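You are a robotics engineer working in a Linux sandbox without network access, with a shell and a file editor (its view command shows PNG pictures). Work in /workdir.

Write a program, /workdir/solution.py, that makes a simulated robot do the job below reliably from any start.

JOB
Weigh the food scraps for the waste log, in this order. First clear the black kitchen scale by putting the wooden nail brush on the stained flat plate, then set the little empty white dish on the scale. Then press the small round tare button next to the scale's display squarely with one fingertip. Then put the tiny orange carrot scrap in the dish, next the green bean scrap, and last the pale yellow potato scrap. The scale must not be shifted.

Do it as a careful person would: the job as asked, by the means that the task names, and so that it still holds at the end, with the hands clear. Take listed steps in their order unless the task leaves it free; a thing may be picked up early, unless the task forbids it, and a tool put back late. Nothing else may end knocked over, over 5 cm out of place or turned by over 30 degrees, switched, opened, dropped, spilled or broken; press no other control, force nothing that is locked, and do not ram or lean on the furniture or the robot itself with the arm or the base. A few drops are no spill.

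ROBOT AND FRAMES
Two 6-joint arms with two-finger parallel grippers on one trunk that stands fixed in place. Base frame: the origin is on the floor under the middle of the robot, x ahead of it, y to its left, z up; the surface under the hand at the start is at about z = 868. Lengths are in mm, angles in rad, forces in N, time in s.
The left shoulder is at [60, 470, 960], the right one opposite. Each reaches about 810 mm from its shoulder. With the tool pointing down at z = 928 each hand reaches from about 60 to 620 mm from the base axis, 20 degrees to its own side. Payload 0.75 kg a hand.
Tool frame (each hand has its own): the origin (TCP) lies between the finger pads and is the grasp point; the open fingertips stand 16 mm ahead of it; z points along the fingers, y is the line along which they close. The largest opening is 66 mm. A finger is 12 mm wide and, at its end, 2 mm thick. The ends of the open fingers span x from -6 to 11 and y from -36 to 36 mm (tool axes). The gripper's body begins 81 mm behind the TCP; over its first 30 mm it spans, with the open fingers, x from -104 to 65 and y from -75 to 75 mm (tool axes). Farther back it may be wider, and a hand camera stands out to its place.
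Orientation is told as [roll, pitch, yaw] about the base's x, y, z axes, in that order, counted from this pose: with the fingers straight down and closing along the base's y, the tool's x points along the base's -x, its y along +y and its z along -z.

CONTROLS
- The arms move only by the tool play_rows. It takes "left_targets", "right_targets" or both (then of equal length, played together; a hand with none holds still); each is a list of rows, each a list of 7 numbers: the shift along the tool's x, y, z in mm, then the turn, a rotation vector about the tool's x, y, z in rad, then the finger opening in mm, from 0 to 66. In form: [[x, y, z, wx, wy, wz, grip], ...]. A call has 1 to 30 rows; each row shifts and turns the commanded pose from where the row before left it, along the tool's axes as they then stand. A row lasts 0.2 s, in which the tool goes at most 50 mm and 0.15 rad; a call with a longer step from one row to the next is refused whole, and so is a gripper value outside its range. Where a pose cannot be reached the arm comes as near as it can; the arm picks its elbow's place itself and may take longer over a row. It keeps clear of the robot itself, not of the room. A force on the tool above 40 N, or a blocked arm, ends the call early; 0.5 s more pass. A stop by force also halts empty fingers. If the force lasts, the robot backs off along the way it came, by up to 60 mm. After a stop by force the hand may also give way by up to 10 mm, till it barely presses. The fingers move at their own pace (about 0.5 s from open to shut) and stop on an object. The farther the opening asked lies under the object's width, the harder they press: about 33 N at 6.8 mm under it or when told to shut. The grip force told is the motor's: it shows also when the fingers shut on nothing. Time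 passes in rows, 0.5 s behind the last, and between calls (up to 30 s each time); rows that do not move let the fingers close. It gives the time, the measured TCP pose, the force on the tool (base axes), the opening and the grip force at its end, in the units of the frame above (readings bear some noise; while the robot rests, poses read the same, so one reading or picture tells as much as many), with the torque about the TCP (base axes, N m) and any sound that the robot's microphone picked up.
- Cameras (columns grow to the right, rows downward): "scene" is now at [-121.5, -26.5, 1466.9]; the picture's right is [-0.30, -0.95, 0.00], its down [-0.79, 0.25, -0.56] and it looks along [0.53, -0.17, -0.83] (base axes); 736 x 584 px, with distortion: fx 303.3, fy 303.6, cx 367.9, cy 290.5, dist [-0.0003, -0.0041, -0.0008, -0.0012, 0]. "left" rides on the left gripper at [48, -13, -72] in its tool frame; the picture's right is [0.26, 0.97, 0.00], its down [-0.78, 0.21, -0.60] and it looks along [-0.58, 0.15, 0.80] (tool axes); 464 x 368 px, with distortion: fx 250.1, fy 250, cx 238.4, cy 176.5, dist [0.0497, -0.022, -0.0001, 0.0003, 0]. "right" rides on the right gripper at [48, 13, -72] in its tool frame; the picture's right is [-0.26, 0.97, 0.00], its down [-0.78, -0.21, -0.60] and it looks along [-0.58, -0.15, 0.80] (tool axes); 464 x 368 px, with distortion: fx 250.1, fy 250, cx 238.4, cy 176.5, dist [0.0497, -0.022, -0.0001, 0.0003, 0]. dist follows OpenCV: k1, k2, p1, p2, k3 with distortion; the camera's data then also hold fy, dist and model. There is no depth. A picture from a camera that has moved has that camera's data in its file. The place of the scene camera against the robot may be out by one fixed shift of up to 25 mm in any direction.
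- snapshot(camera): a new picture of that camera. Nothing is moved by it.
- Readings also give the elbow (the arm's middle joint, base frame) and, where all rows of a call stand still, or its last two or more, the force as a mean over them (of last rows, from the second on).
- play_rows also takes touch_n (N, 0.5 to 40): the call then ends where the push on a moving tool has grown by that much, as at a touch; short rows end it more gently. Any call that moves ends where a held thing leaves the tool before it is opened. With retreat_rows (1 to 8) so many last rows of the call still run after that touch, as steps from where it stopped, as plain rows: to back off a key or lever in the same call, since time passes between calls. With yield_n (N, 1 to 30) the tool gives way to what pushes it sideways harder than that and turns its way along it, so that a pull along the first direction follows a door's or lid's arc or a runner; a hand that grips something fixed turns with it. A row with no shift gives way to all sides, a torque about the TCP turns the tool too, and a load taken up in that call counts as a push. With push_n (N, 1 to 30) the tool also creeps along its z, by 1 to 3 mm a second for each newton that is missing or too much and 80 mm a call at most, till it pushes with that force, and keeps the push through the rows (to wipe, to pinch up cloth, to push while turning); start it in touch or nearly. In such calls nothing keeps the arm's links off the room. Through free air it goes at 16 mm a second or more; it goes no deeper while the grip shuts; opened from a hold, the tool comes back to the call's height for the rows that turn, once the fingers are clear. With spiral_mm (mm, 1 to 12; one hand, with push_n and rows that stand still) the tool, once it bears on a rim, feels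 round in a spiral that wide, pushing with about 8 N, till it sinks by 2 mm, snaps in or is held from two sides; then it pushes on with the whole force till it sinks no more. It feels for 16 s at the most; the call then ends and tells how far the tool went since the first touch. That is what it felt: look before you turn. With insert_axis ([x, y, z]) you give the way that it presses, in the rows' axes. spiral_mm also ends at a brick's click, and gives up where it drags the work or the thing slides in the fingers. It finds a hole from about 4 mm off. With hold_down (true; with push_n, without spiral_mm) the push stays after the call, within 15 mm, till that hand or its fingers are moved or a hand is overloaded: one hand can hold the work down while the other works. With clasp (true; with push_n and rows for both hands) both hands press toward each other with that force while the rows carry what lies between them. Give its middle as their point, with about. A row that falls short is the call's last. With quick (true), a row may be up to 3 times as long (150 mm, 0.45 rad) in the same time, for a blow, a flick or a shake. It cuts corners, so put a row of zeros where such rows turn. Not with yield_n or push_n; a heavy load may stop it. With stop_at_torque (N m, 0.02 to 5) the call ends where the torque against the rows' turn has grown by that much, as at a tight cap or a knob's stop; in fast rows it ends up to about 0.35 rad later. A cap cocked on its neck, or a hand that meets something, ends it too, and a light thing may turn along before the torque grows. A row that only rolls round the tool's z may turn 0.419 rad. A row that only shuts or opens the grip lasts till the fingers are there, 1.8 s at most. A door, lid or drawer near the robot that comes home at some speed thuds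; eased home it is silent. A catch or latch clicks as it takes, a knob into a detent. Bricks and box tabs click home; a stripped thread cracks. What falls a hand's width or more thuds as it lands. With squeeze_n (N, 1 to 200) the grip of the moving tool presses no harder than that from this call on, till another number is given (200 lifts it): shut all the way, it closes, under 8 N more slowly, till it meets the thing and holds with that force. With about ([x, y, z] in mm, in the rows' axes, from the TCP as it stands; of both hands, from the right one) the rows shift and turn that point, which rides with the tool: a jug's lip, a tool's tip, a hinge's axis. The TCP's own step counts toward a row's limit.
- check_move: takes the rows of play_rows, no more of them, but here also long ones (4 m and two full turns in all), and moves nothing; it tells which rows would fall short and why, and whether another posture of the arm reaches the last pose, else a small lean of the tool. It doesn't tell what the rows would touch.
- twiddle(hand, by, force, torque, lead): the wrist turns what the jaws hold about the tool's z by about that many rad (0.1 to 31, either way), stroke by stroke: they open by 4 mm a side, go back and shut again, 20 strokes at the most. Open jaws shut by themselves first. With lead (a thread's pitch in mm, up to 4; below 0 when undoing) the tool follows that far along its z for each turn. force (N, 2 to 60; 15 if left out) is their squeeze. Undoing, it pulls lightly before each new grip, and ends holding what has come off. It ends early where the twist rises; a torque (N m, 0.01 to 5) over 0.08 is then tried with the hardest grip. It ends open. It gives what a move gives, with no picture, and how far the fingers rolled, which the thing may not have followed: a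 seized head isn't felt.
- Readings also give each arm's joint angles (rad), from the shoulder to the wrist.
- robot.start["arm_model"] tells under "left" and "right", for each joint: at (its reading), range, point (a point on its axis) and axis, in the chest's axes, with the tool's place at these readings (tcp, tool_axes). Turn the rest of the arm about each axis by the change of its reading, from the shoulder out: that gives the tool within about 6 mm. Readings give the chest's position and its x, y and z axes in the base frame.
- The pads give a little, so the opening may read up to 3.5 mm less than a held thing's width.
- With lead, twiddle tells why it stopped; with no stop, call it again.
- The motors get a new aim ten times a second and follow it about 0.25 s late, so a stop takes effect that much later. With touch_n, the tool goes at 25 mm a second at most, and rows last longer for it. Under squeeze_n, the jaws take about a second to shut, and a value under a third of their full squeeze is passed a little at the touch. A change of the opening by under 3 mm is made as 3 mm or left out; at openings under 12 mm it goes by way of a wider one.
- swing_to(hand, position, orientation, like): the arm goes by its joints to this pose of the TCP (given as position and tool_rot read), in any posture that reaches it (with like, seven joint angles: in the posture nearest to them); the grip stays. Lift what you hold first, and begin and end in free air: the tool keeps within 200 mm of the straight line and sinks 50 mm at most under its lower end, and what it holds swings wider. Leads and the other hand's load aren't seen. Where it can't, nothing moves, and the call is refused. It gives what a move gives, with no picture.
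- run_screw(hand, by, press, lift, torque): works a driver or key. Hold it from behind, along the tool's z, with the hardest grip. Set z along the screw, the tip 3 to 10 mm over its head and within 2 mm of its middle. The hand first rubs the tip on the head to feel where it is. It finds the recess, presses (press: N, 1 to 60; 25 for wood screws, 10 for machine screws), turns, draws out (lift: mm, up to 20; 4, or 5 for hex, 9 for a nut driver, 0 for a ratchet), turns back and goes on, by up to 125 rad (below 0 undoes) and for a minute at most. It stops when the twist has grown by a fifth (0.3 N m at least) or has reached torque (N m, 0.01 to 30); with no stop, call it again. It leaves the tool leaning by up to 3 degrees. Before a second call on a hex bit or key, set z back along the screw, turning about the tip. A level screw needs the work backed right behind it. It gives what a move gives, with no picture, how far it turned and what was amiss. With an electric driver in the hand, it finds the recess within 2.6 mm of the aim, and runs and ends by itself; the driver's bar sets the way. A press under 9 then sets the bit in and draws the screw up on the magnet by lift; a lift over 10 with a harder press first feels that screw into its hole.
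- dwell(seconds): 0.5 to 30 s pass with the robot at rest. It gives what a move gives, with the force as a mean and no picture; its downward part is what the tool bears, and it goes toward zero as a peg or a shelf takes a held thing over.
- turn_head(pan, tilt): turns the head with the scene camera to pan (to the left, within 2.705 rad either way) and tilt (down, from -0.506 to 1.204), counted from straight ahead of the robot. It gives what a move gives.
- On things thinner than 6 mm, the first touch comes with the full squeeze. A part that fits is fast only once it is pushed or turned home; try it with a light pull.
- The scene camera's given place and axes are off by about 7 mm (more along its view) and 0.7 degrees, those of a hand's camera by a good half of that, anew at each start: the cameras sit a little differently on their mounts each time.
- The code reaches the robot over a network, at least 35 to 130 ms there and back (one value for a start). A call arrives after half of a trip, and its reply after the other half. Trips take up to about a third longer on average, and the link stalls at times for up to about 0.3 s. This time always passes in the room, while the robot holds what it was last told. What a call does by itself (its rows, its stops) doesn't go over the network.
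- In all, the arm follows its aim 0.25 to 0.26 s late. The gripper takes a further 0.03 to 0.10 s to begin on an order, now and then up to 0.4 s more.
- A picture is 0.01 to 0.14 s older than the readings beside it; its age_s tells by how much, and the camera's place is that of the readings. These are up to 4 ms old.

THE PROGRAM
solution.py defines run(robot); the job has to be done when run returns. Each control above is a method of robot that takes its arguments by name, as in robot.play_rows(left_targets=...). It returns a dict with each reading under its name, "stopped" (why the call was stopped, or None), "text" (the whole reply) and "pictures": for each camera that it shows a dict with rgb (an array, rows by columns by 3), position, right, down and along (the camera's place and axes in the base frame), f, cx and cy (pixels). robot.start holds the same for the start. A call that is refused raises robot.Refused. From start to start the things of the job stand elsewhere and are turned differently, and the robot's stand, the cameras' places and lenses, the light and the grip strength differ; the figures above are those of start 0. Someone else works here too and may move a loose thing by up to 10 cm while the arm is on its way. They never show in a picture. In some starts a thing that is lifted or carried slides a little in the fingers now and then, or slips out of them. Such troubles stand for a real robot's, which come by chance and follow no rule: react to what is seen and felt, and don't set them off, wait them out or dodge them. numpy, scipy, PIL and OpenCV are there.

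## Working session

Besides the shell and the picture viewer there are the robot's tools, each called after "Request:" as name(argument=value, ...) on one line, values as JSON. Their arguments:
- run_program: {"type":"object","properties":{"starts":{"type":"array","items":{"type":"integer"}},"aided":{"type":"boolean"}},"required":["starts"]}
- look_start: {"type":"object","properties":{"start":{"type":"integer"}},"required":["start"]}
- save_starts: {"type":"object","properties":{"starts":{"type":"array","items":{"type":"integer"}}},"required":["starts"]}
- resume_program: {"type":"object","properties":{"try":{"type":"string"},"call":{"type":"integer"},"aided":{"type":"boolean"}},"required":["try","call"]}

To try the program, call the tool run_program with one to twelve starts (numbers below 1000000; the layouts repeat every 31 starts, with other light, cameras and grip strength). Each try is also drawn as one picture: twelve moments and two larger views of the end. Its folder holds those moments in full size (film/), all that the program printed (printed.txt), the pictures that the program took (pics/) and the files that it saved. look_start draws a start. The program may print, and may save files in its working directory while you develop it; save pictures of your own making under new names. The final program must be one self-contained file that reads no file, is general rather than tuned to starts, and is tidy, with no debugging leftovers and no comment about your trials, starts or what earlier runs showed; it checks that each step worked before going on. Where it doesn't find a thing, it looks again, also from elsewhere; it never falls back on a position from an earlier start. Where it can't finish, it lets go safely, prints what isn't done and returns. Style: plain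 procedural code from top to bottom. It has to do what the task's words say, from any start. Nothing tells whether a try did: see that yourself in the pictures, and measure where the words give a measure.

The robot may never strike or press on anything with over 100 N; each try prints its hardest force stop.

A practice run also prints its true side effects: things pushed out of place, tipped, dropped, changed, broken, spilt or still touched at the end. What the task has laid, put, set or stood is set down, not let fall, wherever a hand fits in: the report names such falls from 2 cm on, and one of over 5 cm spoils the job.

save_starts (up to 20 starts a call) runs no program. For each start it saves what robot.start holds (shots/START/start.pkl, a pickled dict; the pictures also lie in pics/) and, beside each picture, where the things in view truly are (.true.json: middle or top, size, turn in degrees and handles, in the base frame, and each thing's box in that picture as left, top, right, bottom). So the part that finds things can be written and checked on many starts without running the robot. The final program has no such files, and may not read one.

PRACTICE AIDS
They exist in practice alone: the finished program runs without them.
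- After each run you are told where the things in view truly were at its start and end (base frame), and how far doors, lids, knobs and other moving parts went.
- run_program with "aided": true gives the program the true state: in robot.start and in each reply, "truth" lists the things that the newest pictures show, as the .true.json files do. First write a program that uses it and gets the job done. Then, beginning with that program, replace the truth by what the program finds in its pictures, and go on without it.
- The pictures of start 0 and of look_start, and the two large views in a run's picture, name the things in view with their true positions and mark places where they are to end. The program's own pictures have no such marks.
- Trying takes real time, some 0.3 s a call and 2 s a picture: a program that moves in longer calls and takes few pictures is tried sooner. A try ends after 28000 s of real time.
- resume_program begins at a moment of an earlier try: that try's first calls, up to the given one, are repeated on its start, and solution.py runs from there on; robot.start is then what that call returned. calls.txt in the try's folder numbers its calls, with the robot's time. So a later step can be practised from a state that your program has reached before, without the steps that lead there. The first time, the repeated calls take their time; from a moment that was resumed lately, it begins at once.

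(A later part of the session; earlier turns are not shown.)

Request:
run_program(starts=[60,57,62,58], aided=true)

```text
start 60: the program ran to its end; ended at 417 s after 209 calls; force stops 0; side effects: none; picture: runs/029_start60/film.png
truly, at the start (base frame, mm): nail brush middle [415.0, -50.0, 903.0], turned -90.0 degrees; used plate middle [658.0, -48.0, 878.0], turned 84.0 degrees; tablet dish middle [491.0, 174.0, 883.0], turned -19.0 degrees; kitchen scale pan top [415.0, -50.0, 886.0], turned -90.0 degrees; kitchen scale tare button middle [311.0, -105.0, 887.0], slid to -0.0 (shut 0.0, open 2.0); carrot scrap middle [403.0, -261.0, 871.0], turned 5.0 degrees; bean scrap middle [368.0, -164.0, 871.0], turned 22.0 degrees; potato scrap middle [539.0, -296.0, 871.0], turned -152.0 degrees; kitchen scale middle [397.0, -50.0, 877.0], turned -90.0 degrees; dial middle [357.0, -330.0, 916.0], turned to 0.0 degrees (shut 0.0, open 355.0); kitchen timer middle [357.0, -330.0, 885.0], turned -90.0 degrees
truly, at the end (base frame, mm): nail brush middle [648.0, -52.0, 891.0], turned -142.0 degrees; used plate middle [658.0, -48.0, 878.0], turned 84.0 degrees; tablet dish middle [414.0, -51.0, 901.0], turned -17.0 degrees; kitchen scale pan top [415.0, -50.0, 886.0], turned -90.0 degrees; kitchen scale tare button middle [311.0, -105.0, 887.0], slid to -0.0 (shut 0.0, open 2.0); carrot scrap middle [403.0, -261.0, 871.0], turned 5.0 degrees; bean scrap middle [368.0, -164.0, 871.0], turned 22.0 degrees; kitchen scale middle [397.0, -50.0, 877.0], turned -90.0 degrees; dial middle [357.0, -330.0, 916.0], turned to 0.0 degrees (shut 0.0, open 355.0); kitchen timer middle [357.0, -330.0, 885.0], turned -90.0 degrees
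truly, parts that move: kitchen scale tare button slides from 0 (shut) to 2 (open) mm: -0 at the start, -0 to -0 on the way, -0 at the end; dial turns from 0 (shut) to 355 (open) degrees: 0 at the start, 0 to 0 on the way, 0 at the end; top bench drawer unit drawer slides from 0 (shut) to 475 (open) mm: 0 at the start, 0 to 0 on the way, 0 at the end; second bench drawer unit drawer slides from 0 (shut) to 475 (open) mm: 0 at the start, 0 to 0 on the way, 0 at the end; red stop button slides from 0 (shut) to 4 (open) mm: -0 at the start, -0 to -0 on the way, -0 at the end; third bench drawer unit drawer slides from 0 (shut) to 475 (open) mm: 0 at the start, 0 to 0 on the way, 0 at the end

start 57: the program ran to its end; ended at 412 s after 215 calls; force stops 0; side effects: none; picture: runs/029_start57/film.png
truly, at the start (base frame, mm): nail brush middle [398.0, 209.0, 903.0], turned -90.0 degrees; used plate middle [632.0, 244.0, 878.0], turned -94.0 degrees; tablet dish middle [398.0, 389.0, 883.0], turned -13.0 degrees; kitchen scale pan top [398.0, 209.0, 886.0], turned -90.0 degrees; kitchen scale tare button middle [294.0, 154.0, 887.0], slid to -0.0 (shut 0.0, open 2.0); carrot scrap middle [378.0, 101.0, 871.0], turned 131.0 degrees; bean scrap middle [447.0, -83.0, 871.0], turned 39.0 degrees; potato scrap middle [454.0, -26.0, 871.0], turned 154.0 degrees; kitchen scale middle [380.0, 209.0, 877.0], turned -90.0 degrees; dial middle [340.0, -71.0, 916.0], turned to 0.0 degrees (shut 0.0, open 355.0); kitchen timer middle [340.0, -71.0, 885.0], turned -90.0 degrees; top bench drawer unit drawer middle [518.0, 350.0, 744.0], slid to 0.0 (shut 0.0, open 475.0)
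truly, at the end (base frame, mm): nail brush middle [633.0, 240.0, 891.0], turned -21.0 degrees; used plate middle [632.0, 244.0, 878.0], turned -94.0 degrees; tablet dish middle [402.0, 210.0, 901.0], turned -37.0 degrees; kitchen scale pan top [398.0, 209.0, 886.0], turned -90.0 degrees; kitchen scale tare button middle [294.0, 154.0, 887.0], slid to -0.0 (shut 0.0, open 2.0); kitchen scale middle [380.0, 209.0, 877.0], turned -90.0 degrees
truly, parts that move: kitchen scale tare button slides from 0 (shut) to 2 (open) mm: -0 at the start, -0 to -0 on the way, -0 at the end; dial turns from 0 (shut) to 355 (open) degrees: 0 at the start, 0 to 0 on the way, 0 at the end; top bench drawer unit drawer slides from 0 (shut) to 475 (open) mm: 0 at the start, 0 to 0 on the way, 0 at the end; second bench drawer unit drawer slides from 0 (shut) to 475 (open) mm: 0 at the start, 0 to 0 on the way, 0 at the end; red stop button slides from 0 (shut) to 4 (open) mm: -0 at the start, -0 to -0 on the way, -0 at the end; green wash button slides from 0 (shut) to 4 (open) mm: -0 at the start, -0 to -0 on the way, -0 at the end; belt switch turns from 0 (shut) to 50 (open) degrees: 0 at the start, 0 to 0 on the way, 0 at the end; main switch turns from 0 (shut) to 90 (open) degrees: 0 at the start, 0 to 0 on the way, 0 at the end

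start 62: the program ran to its end; ended at 392 s after 208 calls; force stops 0; side effects: none; picture: runs/029_start62/film.png
truly, at the start (base frame, mm): nail brush middle [342.0, -137.0, 903.0], turned -86.0 degrees; used plate middle [640.0, -128.0, 878.0], turned 53.0 degrees; tablet dish middle [407.0, 52.0, 883.0], turned -166.0 degrees; kitchen scale pan top [342.0, -137.0, 886.0], turned -86.0 degrees; kitchen scale tare button middle [242.0, -199.0, 887.0], slid to -0.0 (shut 0.0, open 2.0); carrot scrap middle [324.0, -388.0, 871.0], turned 53.0 degrees; bean scrap middle [388.0, -303.0, 871.0], turned 76.0 degrees; potato scrap middle [405.0, -484.0, 871.0], turned 180.0 degrees; kitchen scale middle [324.0, -138.0, 877.0], turned -86.0 degrees; dial middle [290.0, -454.0, 916.0], turned to 0.0 degrees (shut 0.0, open 355.0); kitchen timer middle [290.0, -454.0, 885.0], turned -90.0 degrees
truly, at the end (base frame, mm): nail brush middle [641.0, -130.0, 891.0], turned -149.0 degrees; used plate middle [640.0, -128.0, 878.0], turned 53.0 degrees; tablet dish middle [342.0, -138.0, 901.0], turned -174.0 degrees; kitchen scale pan top [342.0, -137.0, 886.0], turned -86.0 degrees; kitchen scale tare button middle [242.0, -199.0, 887.0], slid to -0.0 (shut 0.0, open 2.0); carrot scrap middle [324.0, -388.0, 871.0], turned 53.0 degrees; bean scrap middle [388.0, -303.0, 871.0], turned 76.0 degrees; potato scrap middle [405.0, -484.0, 871.0], turned 180.0 degrees; kitchen scale middle [324.0, -138.0, 877.0], turned -86.0 degrees; dial middle [290.0, -454.0, 916.0], turned to 0.0 degrees (shut 0.0, open 355.0); kitchen timer middle [290.0, -454.0, 885.0], turned -90.0 degrees
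truly, parts that move: kitchen scale tare button slides from 0 (shut) to 2 (open) mm: -0 at the start, -0 to -0 on the way, -0 at the end; dial turns from 0 (shut) to 355 (open) degrees: 0 at the start, 0 to 0 on the way, 0 at the end; top bench drawer unit drawer slides from 0 (shut) to 475 (open) mm: 0 at the start, 0 to 0 on the way, 0 at the end; second bench drawer unit drawer slides from 0 (shut) to 475 (open) mm: 0 at the start, 0 to 0 on the way, 0 at the end; red stop button slides from 0 (shut) to 4 (open) mm: -0 at the start, -0 to -0 on the way, -0 at the end; green wash button slides from 0 (shut) to 4 (open) mm: -0 at the start, -0 to -0 on the way, -0 at the end

start 58: the program ran to its end; ended at 423 s after 195 calls; force stops 0; side effects: none; picture: runs/029_start58/film.png
truly, at the start (base frame, mm): nail brush middle [300.0, 41.0, 903.0], turned -94.0 degrees; used plate middle [597.0, 110.0, 878.0], turned -60.0 degrees; tablet dish middle [311.0, 342.0, 883.0], turned -79.0 degrees; kitchen scale pan top [300.0, 41.0, 886.0], turned -94.0 degrees; kitchen scale tare button middle [193.0, -7.0, 887.0], slid to -0.0 (shut 0.0, open 2.0); carrot scrap middle [420.0, -186.0, 871.0], turned -108.0 degrees; bean scrap middle [421.0, -116.0, 871.0], turned 38.0 degrees; potato scrap middle [394.0, -76.0, 871.0], turned -152.0 degrees; kitchen scale middle [282.0, 42.0, 877.0], turned -94.0 degrees; dial middle [290.0, -216.0, 916.0], turned to 0.0 degrees (shut 0.0, open 355.0); kitchen timer middle [290.0, -216.0, 885.0], turned -90.0 degrees; top bench drawer unit drawer middle [468.0, 300.0, 744.0], slid to 0.0 (shut 0.0, open 475.0)
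truly, at the end (base frame, mm): nail brush middle [589.0, 112.0, 891.0], turned -33.0 degrees; used plate middle [597.0, 110.0, 878.0], turned -60.0 degrees; tablet dish middle [296.0, 37.0, 901.0], turned -117.0 degrees; kitchen scale pan top [300.0, 41.0, 886.0], turned -94.0 degrees; kitchen scale tare button middle [193.0, -7.0, 887.0], slid to -0.0 (shut 0.0, open 2.0); carrot scrap middle [420.0, -186.0, 871.0], turned -108.0 degrees; potato scrap middle [394.0, -76.0, 871.0], turned -152.0 degrees; kitchen scale middle [282.0, 42.0, 877.0], turned -94.0 degrees; dial middle [290.0, -216.0, 916.0], turned to 0.0 degrees (shut 0.0, open 355.0); kitchen timer middle [290.0, -216.0, 885.0], turned -90.0 degrees
truly, parts that move: kitchen scale tare button slides from 0 (shut) to 2 (open) mm: -0 at the start, -0 to -0 on the way, -0 at the end; dial turns from 0 (shut) to 355 (open) degrees: 0 at the start, 0 to 0 on the way, 0 at the end; top bench drawer unit drawer slides from 0 (shut) to 475 (open) mm: 0 at the start, 0 to 0 on the way, 0 at the end; second bench drawer unit drawer slides from 0 (shut) to 475 (open) mm: 0 at the start, 0 to 0 on the way, 0 at the end; red stop button slides from 0 (shut) to 4 (open) mm: -0 at the start, -0 to -0 on the way, -0 at the end; green wash button slides from 0 (shut) to 4 (open) mm: -0 at the start, -0 to -0 on the way, -0 at the end; belt switch turns from 0 (shut) to 50 (open) degrees: 0 at the start, 0 to 0 on the way, 0 at the end; left bench cupboard door turns from 0 (shut) to 108 (open) degrees: 0 at the start, 0 to 0 on the way, 0 at the end
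```

```bash
cd /workdir && for d in runs/029*; do echo $d; grep -E "SLIDE|uncover|CRASH|stopped|short" $d/log.txt | cut -d' ' -f4- | cut -c1-200 | sed -E 's/uncover (\w+) .* /\1 /' | paste - - ; done
```

```text
runs/029_start57
left 	SLIDE way -69 want 30 got [34.  -3.4] scale [0. 0.] 
left 	SLIDE way 105 want 32 got [31.8  2.8] scale [0. 0.] 
left 	SLIDE way -122 want 26 got [28.8 -4.3] scale [0. 0.] 
left 	SLIDE way 44 want 34 got [31.1 -2.6] scale [0. 0.] 
left 	SLIDE way -58 want 25 got [27.1 -3.7] scale [0. 0.] 
left 	SLIDE way 116 want 30 got [32.2  2.3] scale [0. 0.] 
left 	SLIDE way -167 want 26 got [25.4  3.2] scale [0. 0.] 
left 	SLIDE way 21 want 31 got [28.3 -4.5] scale [0. 0.] 
left 	SLIDE way -149 want 25 got [25.4  3.4] scale [0. 0.] 
left 	SLIDE way 44 want 30 got [26.9 -2.3] scale [0. 0.] 
runs/029_start58
right 	SLIDE way 49 want 29 got [24.8  9.5] scale [0. 0.] 
left 	SLIDE way -85 want 30 got [ 33.1 -11.8] scale [0. 0.] 
right 	SLIDE way 52 want 38 got [33.2  9.4] scale [0. 0.] 
left 	SLIDE way -96 want 27 got [32. -9.] scale [0. 0.] 
left 	SLIDE way -89 want 23 got [24.8 -9.6] scale [0. 0.] 
right 	SLIDE way 53 want 35 got [31.1  8.7] scale [0. 0.] 
right 	SLIDE way 32 want 33 got [24.1  8.7] scale [0. 0.] 
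left 	SLIDE way -117 want 25 got [27.3 -7.6] scale [0. 0.] 
left 	SLIDE way -30 want 37 got [27.3 -7.3] scale [0. 0.] 
right 	SLIDE way 125 want 24 got [29.4 12.4] scale [0. 0.] 
runs/029_start60
right 	SLIDE way 168 want 39 got [38.3 -2.2] scale [0. 0.] 
right 	SLIDE way -19 want 24 got [33.2  8. ] scale [0. 0.] 
right 	SLIDE way 25 want 17 got [25.1 -0.9] scale [0. 0.] 
right 	SLIDE way -152 want 34 got [37.7  2.4] scale [0. 0.] 
right 	SLIDE way 157 want 32 got [25.6 -6.4] scale [0. 0.] 
left 	SLIDE way -29 want 22 got [31.5  7.3] scale [0. 0.] 
left 	SLIDE way -76 want 26 got [31.   8.7] scale [0. 0.] 
right 	SLIDE way 135 want 33 got [29.   0.9] scale [0. 0.] 
right 	SLIDE way -29 want 19 got [26.6  5.7] scale [0. 0.] 
right 	SLIDE way 155 want 31 got [27.7 -0.4] scale [0. 0.] 
runs/029_start62
right 	SLIDE way 170 want 41 got [35.7 -0.6] scale [0. 0.] 
right 	SLIDE way -17 want 25 got [27.9  1. ] scale [0. 0.] 
right 	SLIDE way -48 want 24 got [27.5  2. ] scale [0. 0.] 
right 	SLIDE way 140 want 26 got [33.3 -0.9] scale [0. 0.] 
right 	SLIDE way 40 want 25 got [26.5 -2.5] scale [0. 0.] 
right 	SLIDE way -140 want 28 got [28.3  0.9] scale [0. 0.] 
right 	SLIDE way 27 want 27 got [30.9 -0.9] scale [0. 0.] 
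right 	SLIDE way -156 want 31 got [28.5  2.8] scale [0. 0.] 
right 	SLIDE way 146 want 33 got [28.8  0.3] scale [0. 0.] 
right 	SLIDE way -35 want 27 got [29.4 -0.2] scale [0. 0.] 
```

```bash
cd /workdir && python3 build.py final && wc -l solution.py && awk 'length>120{print FILENAME": "FNR": "length}' solution.py; cat build.py; sed -n 1,330p solution.py
```

```text
1481 solution.py
import sys,glob
s=''.join(open(f).read() for f in sorted(glob.glob('src/[a-y]_*.py')))
if 'final' in sys.argv: s=''.join(l for l in s.splitlines(True) if not l.rstrip().endswith('#DBG'))
else:
    s+=open('src/z_debug.py').read()
    for a in sys.argv[1:]: s+=open(f'src/zz_{a}.py').read()
compile(s,'solution.py','exec');open('solution.py','w').write(s)
"""Weigh the food scraps: brush to the plate, dish on the scale, tare, then carrot, bean and potato.

The scene camera gives a map of the counter. Each hand camera is calibrated against its own fingers,
finds the arm's true lean and offset from the outlines of the scale and the dish, and guides every
grasp and the key press. Heights are confirmed by touch. Lengths are in mm, angles in rad.
"""
from types import SimpleNamespace

import cv2
import numpy as np
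from scipy.optimize import least_squares
from scipy.spatial.transform import Rotation

# The things of the job. Places on the scale count from its middle, x away from its display.
COUNTER_Z = 868.0
WORK_MIDDLE, WORK_SPAN = np.array([450.0, -20.0]), np.array([290.0, 600.0])
SCALE_LENGTH, SCALE_WIDTH, SCALE_TOP = 220.0, 170.0, COUNTER_Z + 18
PAN_PLACE = np.array([18.0, 0.0])
DISPLAY_PLACE, DISPLAY_SIZE = np.array([-86.0, 0.0]), np.array([24.0, 60.0])
BUTTON_PLACE, BUTTON_RADIUS, BUTTON_TOP = np.array([-86.0, -55.0]), 8.5, SCALE_TOP + 3
DISH_RADIUS, DISH_HEIGHT, DISH_FLOOR = 65.0, 29.0, 8.0
PLATE_RADIUS, PLATE_HEIGHT, PLATE_FLOOR = 100.0, 19.0, 6.0
BRUSH_LENGTH, BRUSH_WIDTH, BRUSH_HEIGHT, BRUSH_WOOD = 95.0, 36.0, 34.0, 18.0
TIMER_RADIUS, TIMER_HEIGHT = 33.0, 58.0
SCRAP_RADIUS, SCRAP_MIDDLE = 9.0, 3.0
SCRAP_HUES = {"carrot": (13, 30.5), "bean": (62, 105), "potato": (38, 56)}

# The hand, in tool axes: the middle and the ends of the fingertips' edge, and the open jaws.
TIP = np.array([3.5, 0.0, 16.0])
TIP_ENDS = np.array([[-1.4, 0.0, 16.0], [8.3, 0.0, 16.0]])
OPEN = 66.0
DOWN = np.diag([-1.0, 1.0, -1.0])
UP = np.array([0.0, 0.0, 1.0])


class Trouble(Exception):
    """A step cannot be finished."""


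# ---------------------------------------------------------------- geometry

def turn(vector):
    return Rotation.from_rotvec(vector).as_matrix()


def turn_vector(matrix):
    return Rotation.from_matrix(matrix).as_rotvec()


def heading(angle):
    return np.array([np.cos(angle), np.sin(angle)])


def bearing(vector):
    return np.arctan2(vector[1], vector[0])


def wrap(angle, period=2 * np.pi):
    return (angle + period / 2) % period - period / 2


def spin(points, angle):
    """Points of the plane, turned about the origin."""
    return np.asarray(points) @ np.array([heading(angle), heading(angle + np.pi / 2)])


def at_height(points, z):
    points = np.asarray(points, float)[..., :2]
    return np.concatenate([points, np.full(points.shape[:-1] + (1,), z)], axis=-1)


def distance(a, b):
    """Distance as seen from above."""
    return np.linalg.norm(np.asarray(a)[..., :2] - np.asarray(b)[..., :2], axis=-1)


def circle_outline(radius, count=90):
    normals = heading(np.linspace(0, 2 * np.pi, count, endpoint=False)).T
    return radius * normals, normals


def box_outline(length, width, corner, spacing):
    """Points and outward normals of a rectangle with round corners."""
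    points, normals = [], []
    for side, (depth, span) in enumerate([(length, width), (width, length)] * 2):
        half = span / 2 - corner
        along = np.linspace(-half, half, int(2 * half / spacing) + 1)
        arc = heading(np.linspace(0, np.pi / 2, 7)[1:-1]).T
        edge = np.vstack([np.c_[np.full(len(along), depth / 2), along],
                          [depth / 2 - corner, half] + corner * arc])
        points.append(spin(edge, side * np.pi / 2))
        normals.append(spin(np.vstack([np.tile([1.0, 0.0], (len(along), 1)), arc]), side * np.pi / 2))
    return np.vstack(points), np.vstack(normals)


def make_shape(outline, height, outside):
    """An outline at a height over its foot; outside is +1 if it is brighter around it, else -1."""
    return SimpleNamespace(points=outline[0], normals=outline[1], height=height, outside=outside)


SCALE = make_shape(box_outline(SCALE_LENGTH, SCALE_WIDTH, 20, 6), SCALE_TOP - COUNTER_Z, 1)
DISH = make_shape(circle_outline(DISH_RADIUS), DISH_HEIGHT, -1)
PLATE = make_shape(circle_outline(PLATE_RADIUS), PLATE_HEIGHT, -1)
BRUSH = make_shape(box_outline(BRUSH_LENGTH, BRUSH_WIDTH, 11, 40), BRUSH_HEIGHT, -1)
DISPLAY = make_shape(box_outline(*DISPLAY_SIZE, 0.5, 2), 0.0, -1)


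# ---------------------------------------------------------------- pictures

def camera_pose(picture):
    axes = np.c_[picture["right"], picture["down"], picture["along"]]
    return np.array(picture["position"], float), Rotation.from_matrix(axes).as_matrix()


def make_view(picture, position, axes, pivot=None):
    """A picture with its camera's pose; a correction of its lean turns it about the pivot."""
    rgb = picture["rgb"].astype(np.float32)
    free = np.zeros(rgb.shape[:2], np.float32)
    free[3:-3, 3:-3] = 1
    return SimpleNamespace(
        rgb=rgb, gray=cv2.GaussianBlur(rgb.mean(axis=2), (0, 0), 0.7), free=free,
        position=position, axes=axes, pivot=position if pivot is None else pivot,
        focal=np.array([picture["f"], picture.get("fy", picture["f"])], float),
        centre=np.array([picture["cx"], picture["cy"]], float),
        dist=np.array(picture.get("dist", np.zeros(5)), float))


def corrected(view, lean, shift):
    """The same view with its camera turned about the pivot and shifted."""
    rotation = turn(lean)
    return SimpleNamespace(**{**vars(view), "axes": rotation @ view.axes, "pivot": view.pivot + shift,
                              "position": view.pivot + rotation @ (view.position - view.pivot) + shift})


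def project(view, points):
    local = (np.asarray(points, float) - view.position) @ view.axes
    flat = local[..., :2] / np.maximum(local[..., 2:], 1e-3)
    x, y = np.clip(flat[..., 0], -1.3, 1.3), np.clip(flat[..., 1], -1.1, 1.1)
    k1, k2, p1, p2, k3 = view.dist
    r2 = x * x + y * y
    bent = flat * (1 + r2 * (k1 + r2 * (k2 + r2 * k3)))[..., None] + np.stack(
        [2 * p1 * x * y + p2 * (r2 + 2 * x * x), p1 * (r2 + 2 * y * y) + 2 * p2 * x * y], axis=-1)
    return np.clip(view.centre + view.focal * bent, -5000, 5000)


def sight_lines(view, pixels):
    flat = (np.asarray(pixels, float) - view.centre) / view.focal
    flat = cv2.undistortPoints(flat.reshape(-1, 1, 2), np.eye(3), view.dist).reshape(flat.shape)
    return at_height(flat, 1.0) @ view.axes.T


def on_plane(view, pixels, z):
    """Where the pixels' lines of sight meet a level plane."""
    lines = sight_lines(view, pixels)
    return view.position[:2] + lines[..., :2] * (z - view.position[2]) / np.minimum(lines[..., 2:], -0.05)


def sample(image, pixels, border=cv2.BORDER_REPLICATE):
    pixels = np.asarray(pixels, np.float32)
    grid = pixels.reshape(-1, 1, 2) if pixels.ndim < 3 else pixels
    values = cv2.remap(image, grid, None, cv2.INTER_LINEAR, borderMode=border)
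    return values.reshape(pixels.shape[:-1] + image.shape[2:])


def in_sight(view, pixels):
    return sample(view.free, pixels, cv2.BORDER_CONSTANT) > 0.99


def plane_grid(middle, span, step, yaw=0.0):
    xs, ys = (np.arange(-int(half / step), int(half / step) + 1) * step for half in span)
    return np.asarray(middle)[:2] + spin(np.stack(np.meshgrid(xs, ys, indexing="ij"), axis=-1), yaw)


def find_edges(view, points, tangents, reach, sign):
    """Seeks the strongest step in brightness across each point of a line in space.

    Returns the steps' pixels, the line's normals in the picture, and which steps are distinct.
    """
    pixels = project(view, points)
    along = project(view, points + 0.1 * tangents) - pixels
    along /= np.linalg.norm(along, axis=1, keepdims=True) + 1e-9
    normals = np.c_[-along[:, 1], along[:, 0]]
    offsets = np.arange(-reach - 1, reach + 1.1, 0.5)
    profile = sample(view.gray, pixels[:, None] + offsets[:, None] * normals[:, None])
    steps = sign * (profile[:, 4:] - profile[:, :-4])
    best = np.clip(steps.argmax(axis=1), 1, steps.shape[1] - 2)
    before, peak, after = (steps[np.arange(len(best)), best + k] for k in (-1, 0, 1))
    fine = np.clip((before - after) / np.minimum(before - 2 * peak + after, -1e-6), -1, 1)
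    found = pixels + normals * (offsets[best + 2] + 0.25 * fine)[:, None]
    distinct = (peak > 3) & (peak >= np.maximum(before, after))
    return found, normals, distinct & in_sight(view, pixels) & in_sight(view, found)


# ---------------------------------------------------------------- the fingers in a hand's picture

def finger_edges(opening):
    """Points and tangents of the straight edges that outline the two fingertips, in tool axes."""
    points, tangents = [], []
    corners = np.array([[14.7, 15.3, -15], [8.3, 2.25, 16], [8.3, 0, 16], [-1.4, 0, 16], [-17.7, 4.5, -30]])
    for side in (-1, 1):
        finger = (corners + [0, opening / 2, 0]) * [1, side, 1]
        for first, count in ((0, 14), (2, 8), (3, 14)):
            edge = finger[first + 1] - finger[first]
            points.append(finger[first] + np.linspace(0.12, 0.88, count)[:, None] * edge)
            tangents.append(np.tile(side * edge / np.linalg.norm(edge), (count, 1)))
    return np.vstack(points), np.vstack(tangents)


def fit_mount(view, opening):
    """Corrects a hand camera's pose in tool axes till the fingers fit; also tells how well they do."""
    points, tangents = finger_edges(opening)
    normals = find_edges(view, points, tangents, 2, 1)[1]
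    shifts = np.mgrid[-18:19:2, -18:19:2, -40:41:2].reshape(3, -1).T @ view.axes.T
    pixels = project(view, points - shifts[:, None])
    contrast = sample(view.gray, pixels + 5 * normals) - sample(view.gray, pixels - 5 * normals)
    guess = np.r_[0.0, 0.0, 0.0, shifts[np.clip(contrast, -40, 40).sum(axis=1).argmax()]]
    for reach in (10, 7, 5, 3, 2):
        found, normals, ok = find_edges(corrected(view, guess[:3], guess[3:]), points, tangents, reach, 1)

        def misses(v):
            return ((project(corrected(view, v[:3], v[3:]), points) - found) * normals).sum(axis=1)

        guess = least_squares(lambda v: np.r_[misses(v)[ok], v[:3] / 0.02, v[3:] / 15], guess, loss="cauchy",
                              f_scale=max(0.6, reach / 4), x_scale=[0.01] * 3 + [1] * 3, max_nfev=20).x
    fitting = ok & (np.abs(misses(guess)) < 0.6)
    return corrected(view, guess[:3], guess[3:]), fitting.reshape(2, -1).mean(axis=1).min()


def hide_fingers(view, mount, opening):
    """Marks the part of a hand's picture that the fingers cover."""
    blade = [[8.3, 0, 16], [-1.4, 0, 16], [8.3, 2.3, 16], [-26, 7, -55], [20, 26, -42], [20, 5, -55], [-5, 35, -55]]
    knuckle = [[19, 3, -27], [27, 4, -36], [19, 21, -27], [27, 25, -36], [27, 28, -50], [20, 5, -55]]
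    camera = SimpleNamespace(**{**vars(view), "position": mount[0], "axes": mount[1]})
    covered = np.zeros(view.free.shape, np.uint8)
    for side in (-1, 1):
        for part in (blade, knuckle):
            pixels = project(camera, (np.array(part) + [0, opening / 2, 0]) * [1, side, 1])
            cv2.fillConvexPoly(covered, cv2.convexHull(np.round(pixels).astype(np.int32)), 1)
    view.free[cv2.dilate(covered, np.ones((7, 7), np.uint8)) > 0] = 0


# ---------------------------------------------------------------- outlines: scale, dish and plate

def outline_candidates(view, shape, foot, middle, span, yaws, count):
    """The likeliest places and yaws of an outline, from the edge directions in a view from above."""
    step = 2.0
    size = int(np.linalg.norm(shape.points, axis=1).max() / step) + 5
    grid = plane_grid(middle, np.broadcast_to(span, 2) + size * step, step)
    pixels = project(view, at_height(grid, foot + shape.height))
    top = cv2.GaussianBlur(sample(view.gray, pixels), (0, 0), 0.7)
    gx, gy = np.gradient(top)
    weight = cv2.erode(in_sight(view, pixels).astype(np.float32), np.ones((3, 3))) / (gx * gx + gy * gy + 6)
    field = np.dstack([(gx * gx - gy * gy) * weight, 2 * gx * gy * weight]).astype(np.float32)
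    scores = []
    for yaw in yaws:
        cells = np.round(spin(shape.points, yaw) / step).astype(int) + size
        kernel = np.zeros((2 * size + 1, 2 * size + 1, 2), np.float32)
        kernel[cells[:, 0], cells[:, 1]] = heading(2 * (bearing(shape.normals.T) + yaw)).T
        scores.append(cv2.matchTemplate(field, cv2.GaussianBlur(kernel, (0, 0), 1.2), cv2.TM_CCORR))
    best, which = np.max(scores, axis=0), np.argmax(scores, axis=0)
    candidates = []
    for _ in range(count):
        i, j = np.unravel_index(best.argmax(), best.shape)
        candidates.append((grid[i + size, j + size], yaws[which[i, j]]))
        best[max(i - 4, 0):i + 5, max(j - 4, 0):j + 5] = -np.inf
    return candidates


def fit_outline(view, shape, foot, place, yaw, lean_doubt, height_doubt, reaches):
    """Fits an outline's place and yaw together with the camera's lean and height."""
    count = len(shape.points)
    guess = np.zeros(6)

    def posed(v):
        return (corrected(view, [v[3], v[4], 0], v[5] * UP),
                at_height(place + v[:2] + spin(shape.points, yaw + v[2]), foot + shape.height))

    def misses(v):
        return ((project(*posed(v)) - found) * normals).sum(axis=1)

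    for reach in reaches:
        tangents = at_height(spin(shape.normals, yaw + guess[2] + np.pi / 2), 0)
        found, normals, ok = find_edges(*posed(guess), tangents, reach, shape.outside)
        soft = max(0.5, reach / 4)

        def cost(v):
            off = misses(v)[ok] / soft
            return np.r_[np.sign(off) * np.sqrt(np.log1p(off * off)), v / doubts]

        doubts = np.array([30, 30, 0.2, lean_doubt, lean_doubt, height_doubt])
        guess = least_squares(cost, guess, x_scale=doubts, max_nfev=15).x
    seen = in_sight(view, project(*posed(guess))).sum()
    fitting = (ok & (np.abs(misses(guess)) < 0.8)).sum()
    return SimpleNamespace(place=place + guess[:2], yaw=yaw + guess[2], foot=foot,
                           lean=np.array([guess[3], guess[4], 0]), shift=guess[5] * UP, view=posed(guess)[0],
                           share=fitting / count, quality=fitting / max(seen, 1))


def find_outline(view, shape, foot, middle, span, yaws=(0.0,), lean_doubt=0.003, height_doubt=2.0, share=0.3):
    """The best fit of an outline within span of the middle, or None."""
    reaches = (8, 6, 4, 3, 2) if lean_doubt > 0.005 else (3, 2, 2)
    fits = [fit_outline(view, shape, foot, place, yaw, lean_doubt, height_doubt, reaches)
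            for place, yaw in outline_candidates(view, shape, foot, middle, span, yaws, 4)]
    best = max(fits, key=lambda fit: fit.share * fit.quality)
    return best if best.share > share and best.quality > 0.55 else None


# ---------------------------------------------------------------- colours: brush, timer and scraps

def true_colours(view):
    """The picture without its colour cast, taking the counter and the crockery as grey."""
    rgb = cv2.GaussianBlur(view.rgb, (0, 0), 0.6)
    high, low = rgb.max(axis=2), rgb.min(axis=2)
    grey = (high > 70) & (high < 250) & (high - low < 0.27 * high) & (view.free > 0)
    if grey.sum() < 300:
        return rgb
    cast = np.median(rgb[grey] / rgb[grey].mean(axis=1, keepdims=True), axis=0)
    balanced = rgb / cast.astype(np.float32)
    glare = np.clip((low - 200) / 40, 0, 1)[..., None] * np.clip((high - 240) / 12, 0, 1)[..., None]
    return balanced + glare * (balanced.mean(axis=2, keepdims=True) - balanced)


def coloured_patches(view, hues, least_saturation):
    """Connected patches of a range of hues (in degrees), each as a mask with its window."""
    hue, saturation, value = cv2.split(cv2.cvtColor(true_colours(view), cv2.COLOR_RGB2HSV))
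    mask = (((hue - hues[0]) % 360 < hues[1] - hues[0]) & (saturation > least_saturation)
            & (saturation * value > 16))
    count, labels, stats, _ = cv2.connectedComponentsWithStats(mask.astype(np.uint8))
    return [labels == k for k in range(1, count) if stats[k, cv2.CC_STAT_AREA] >= 60]
```

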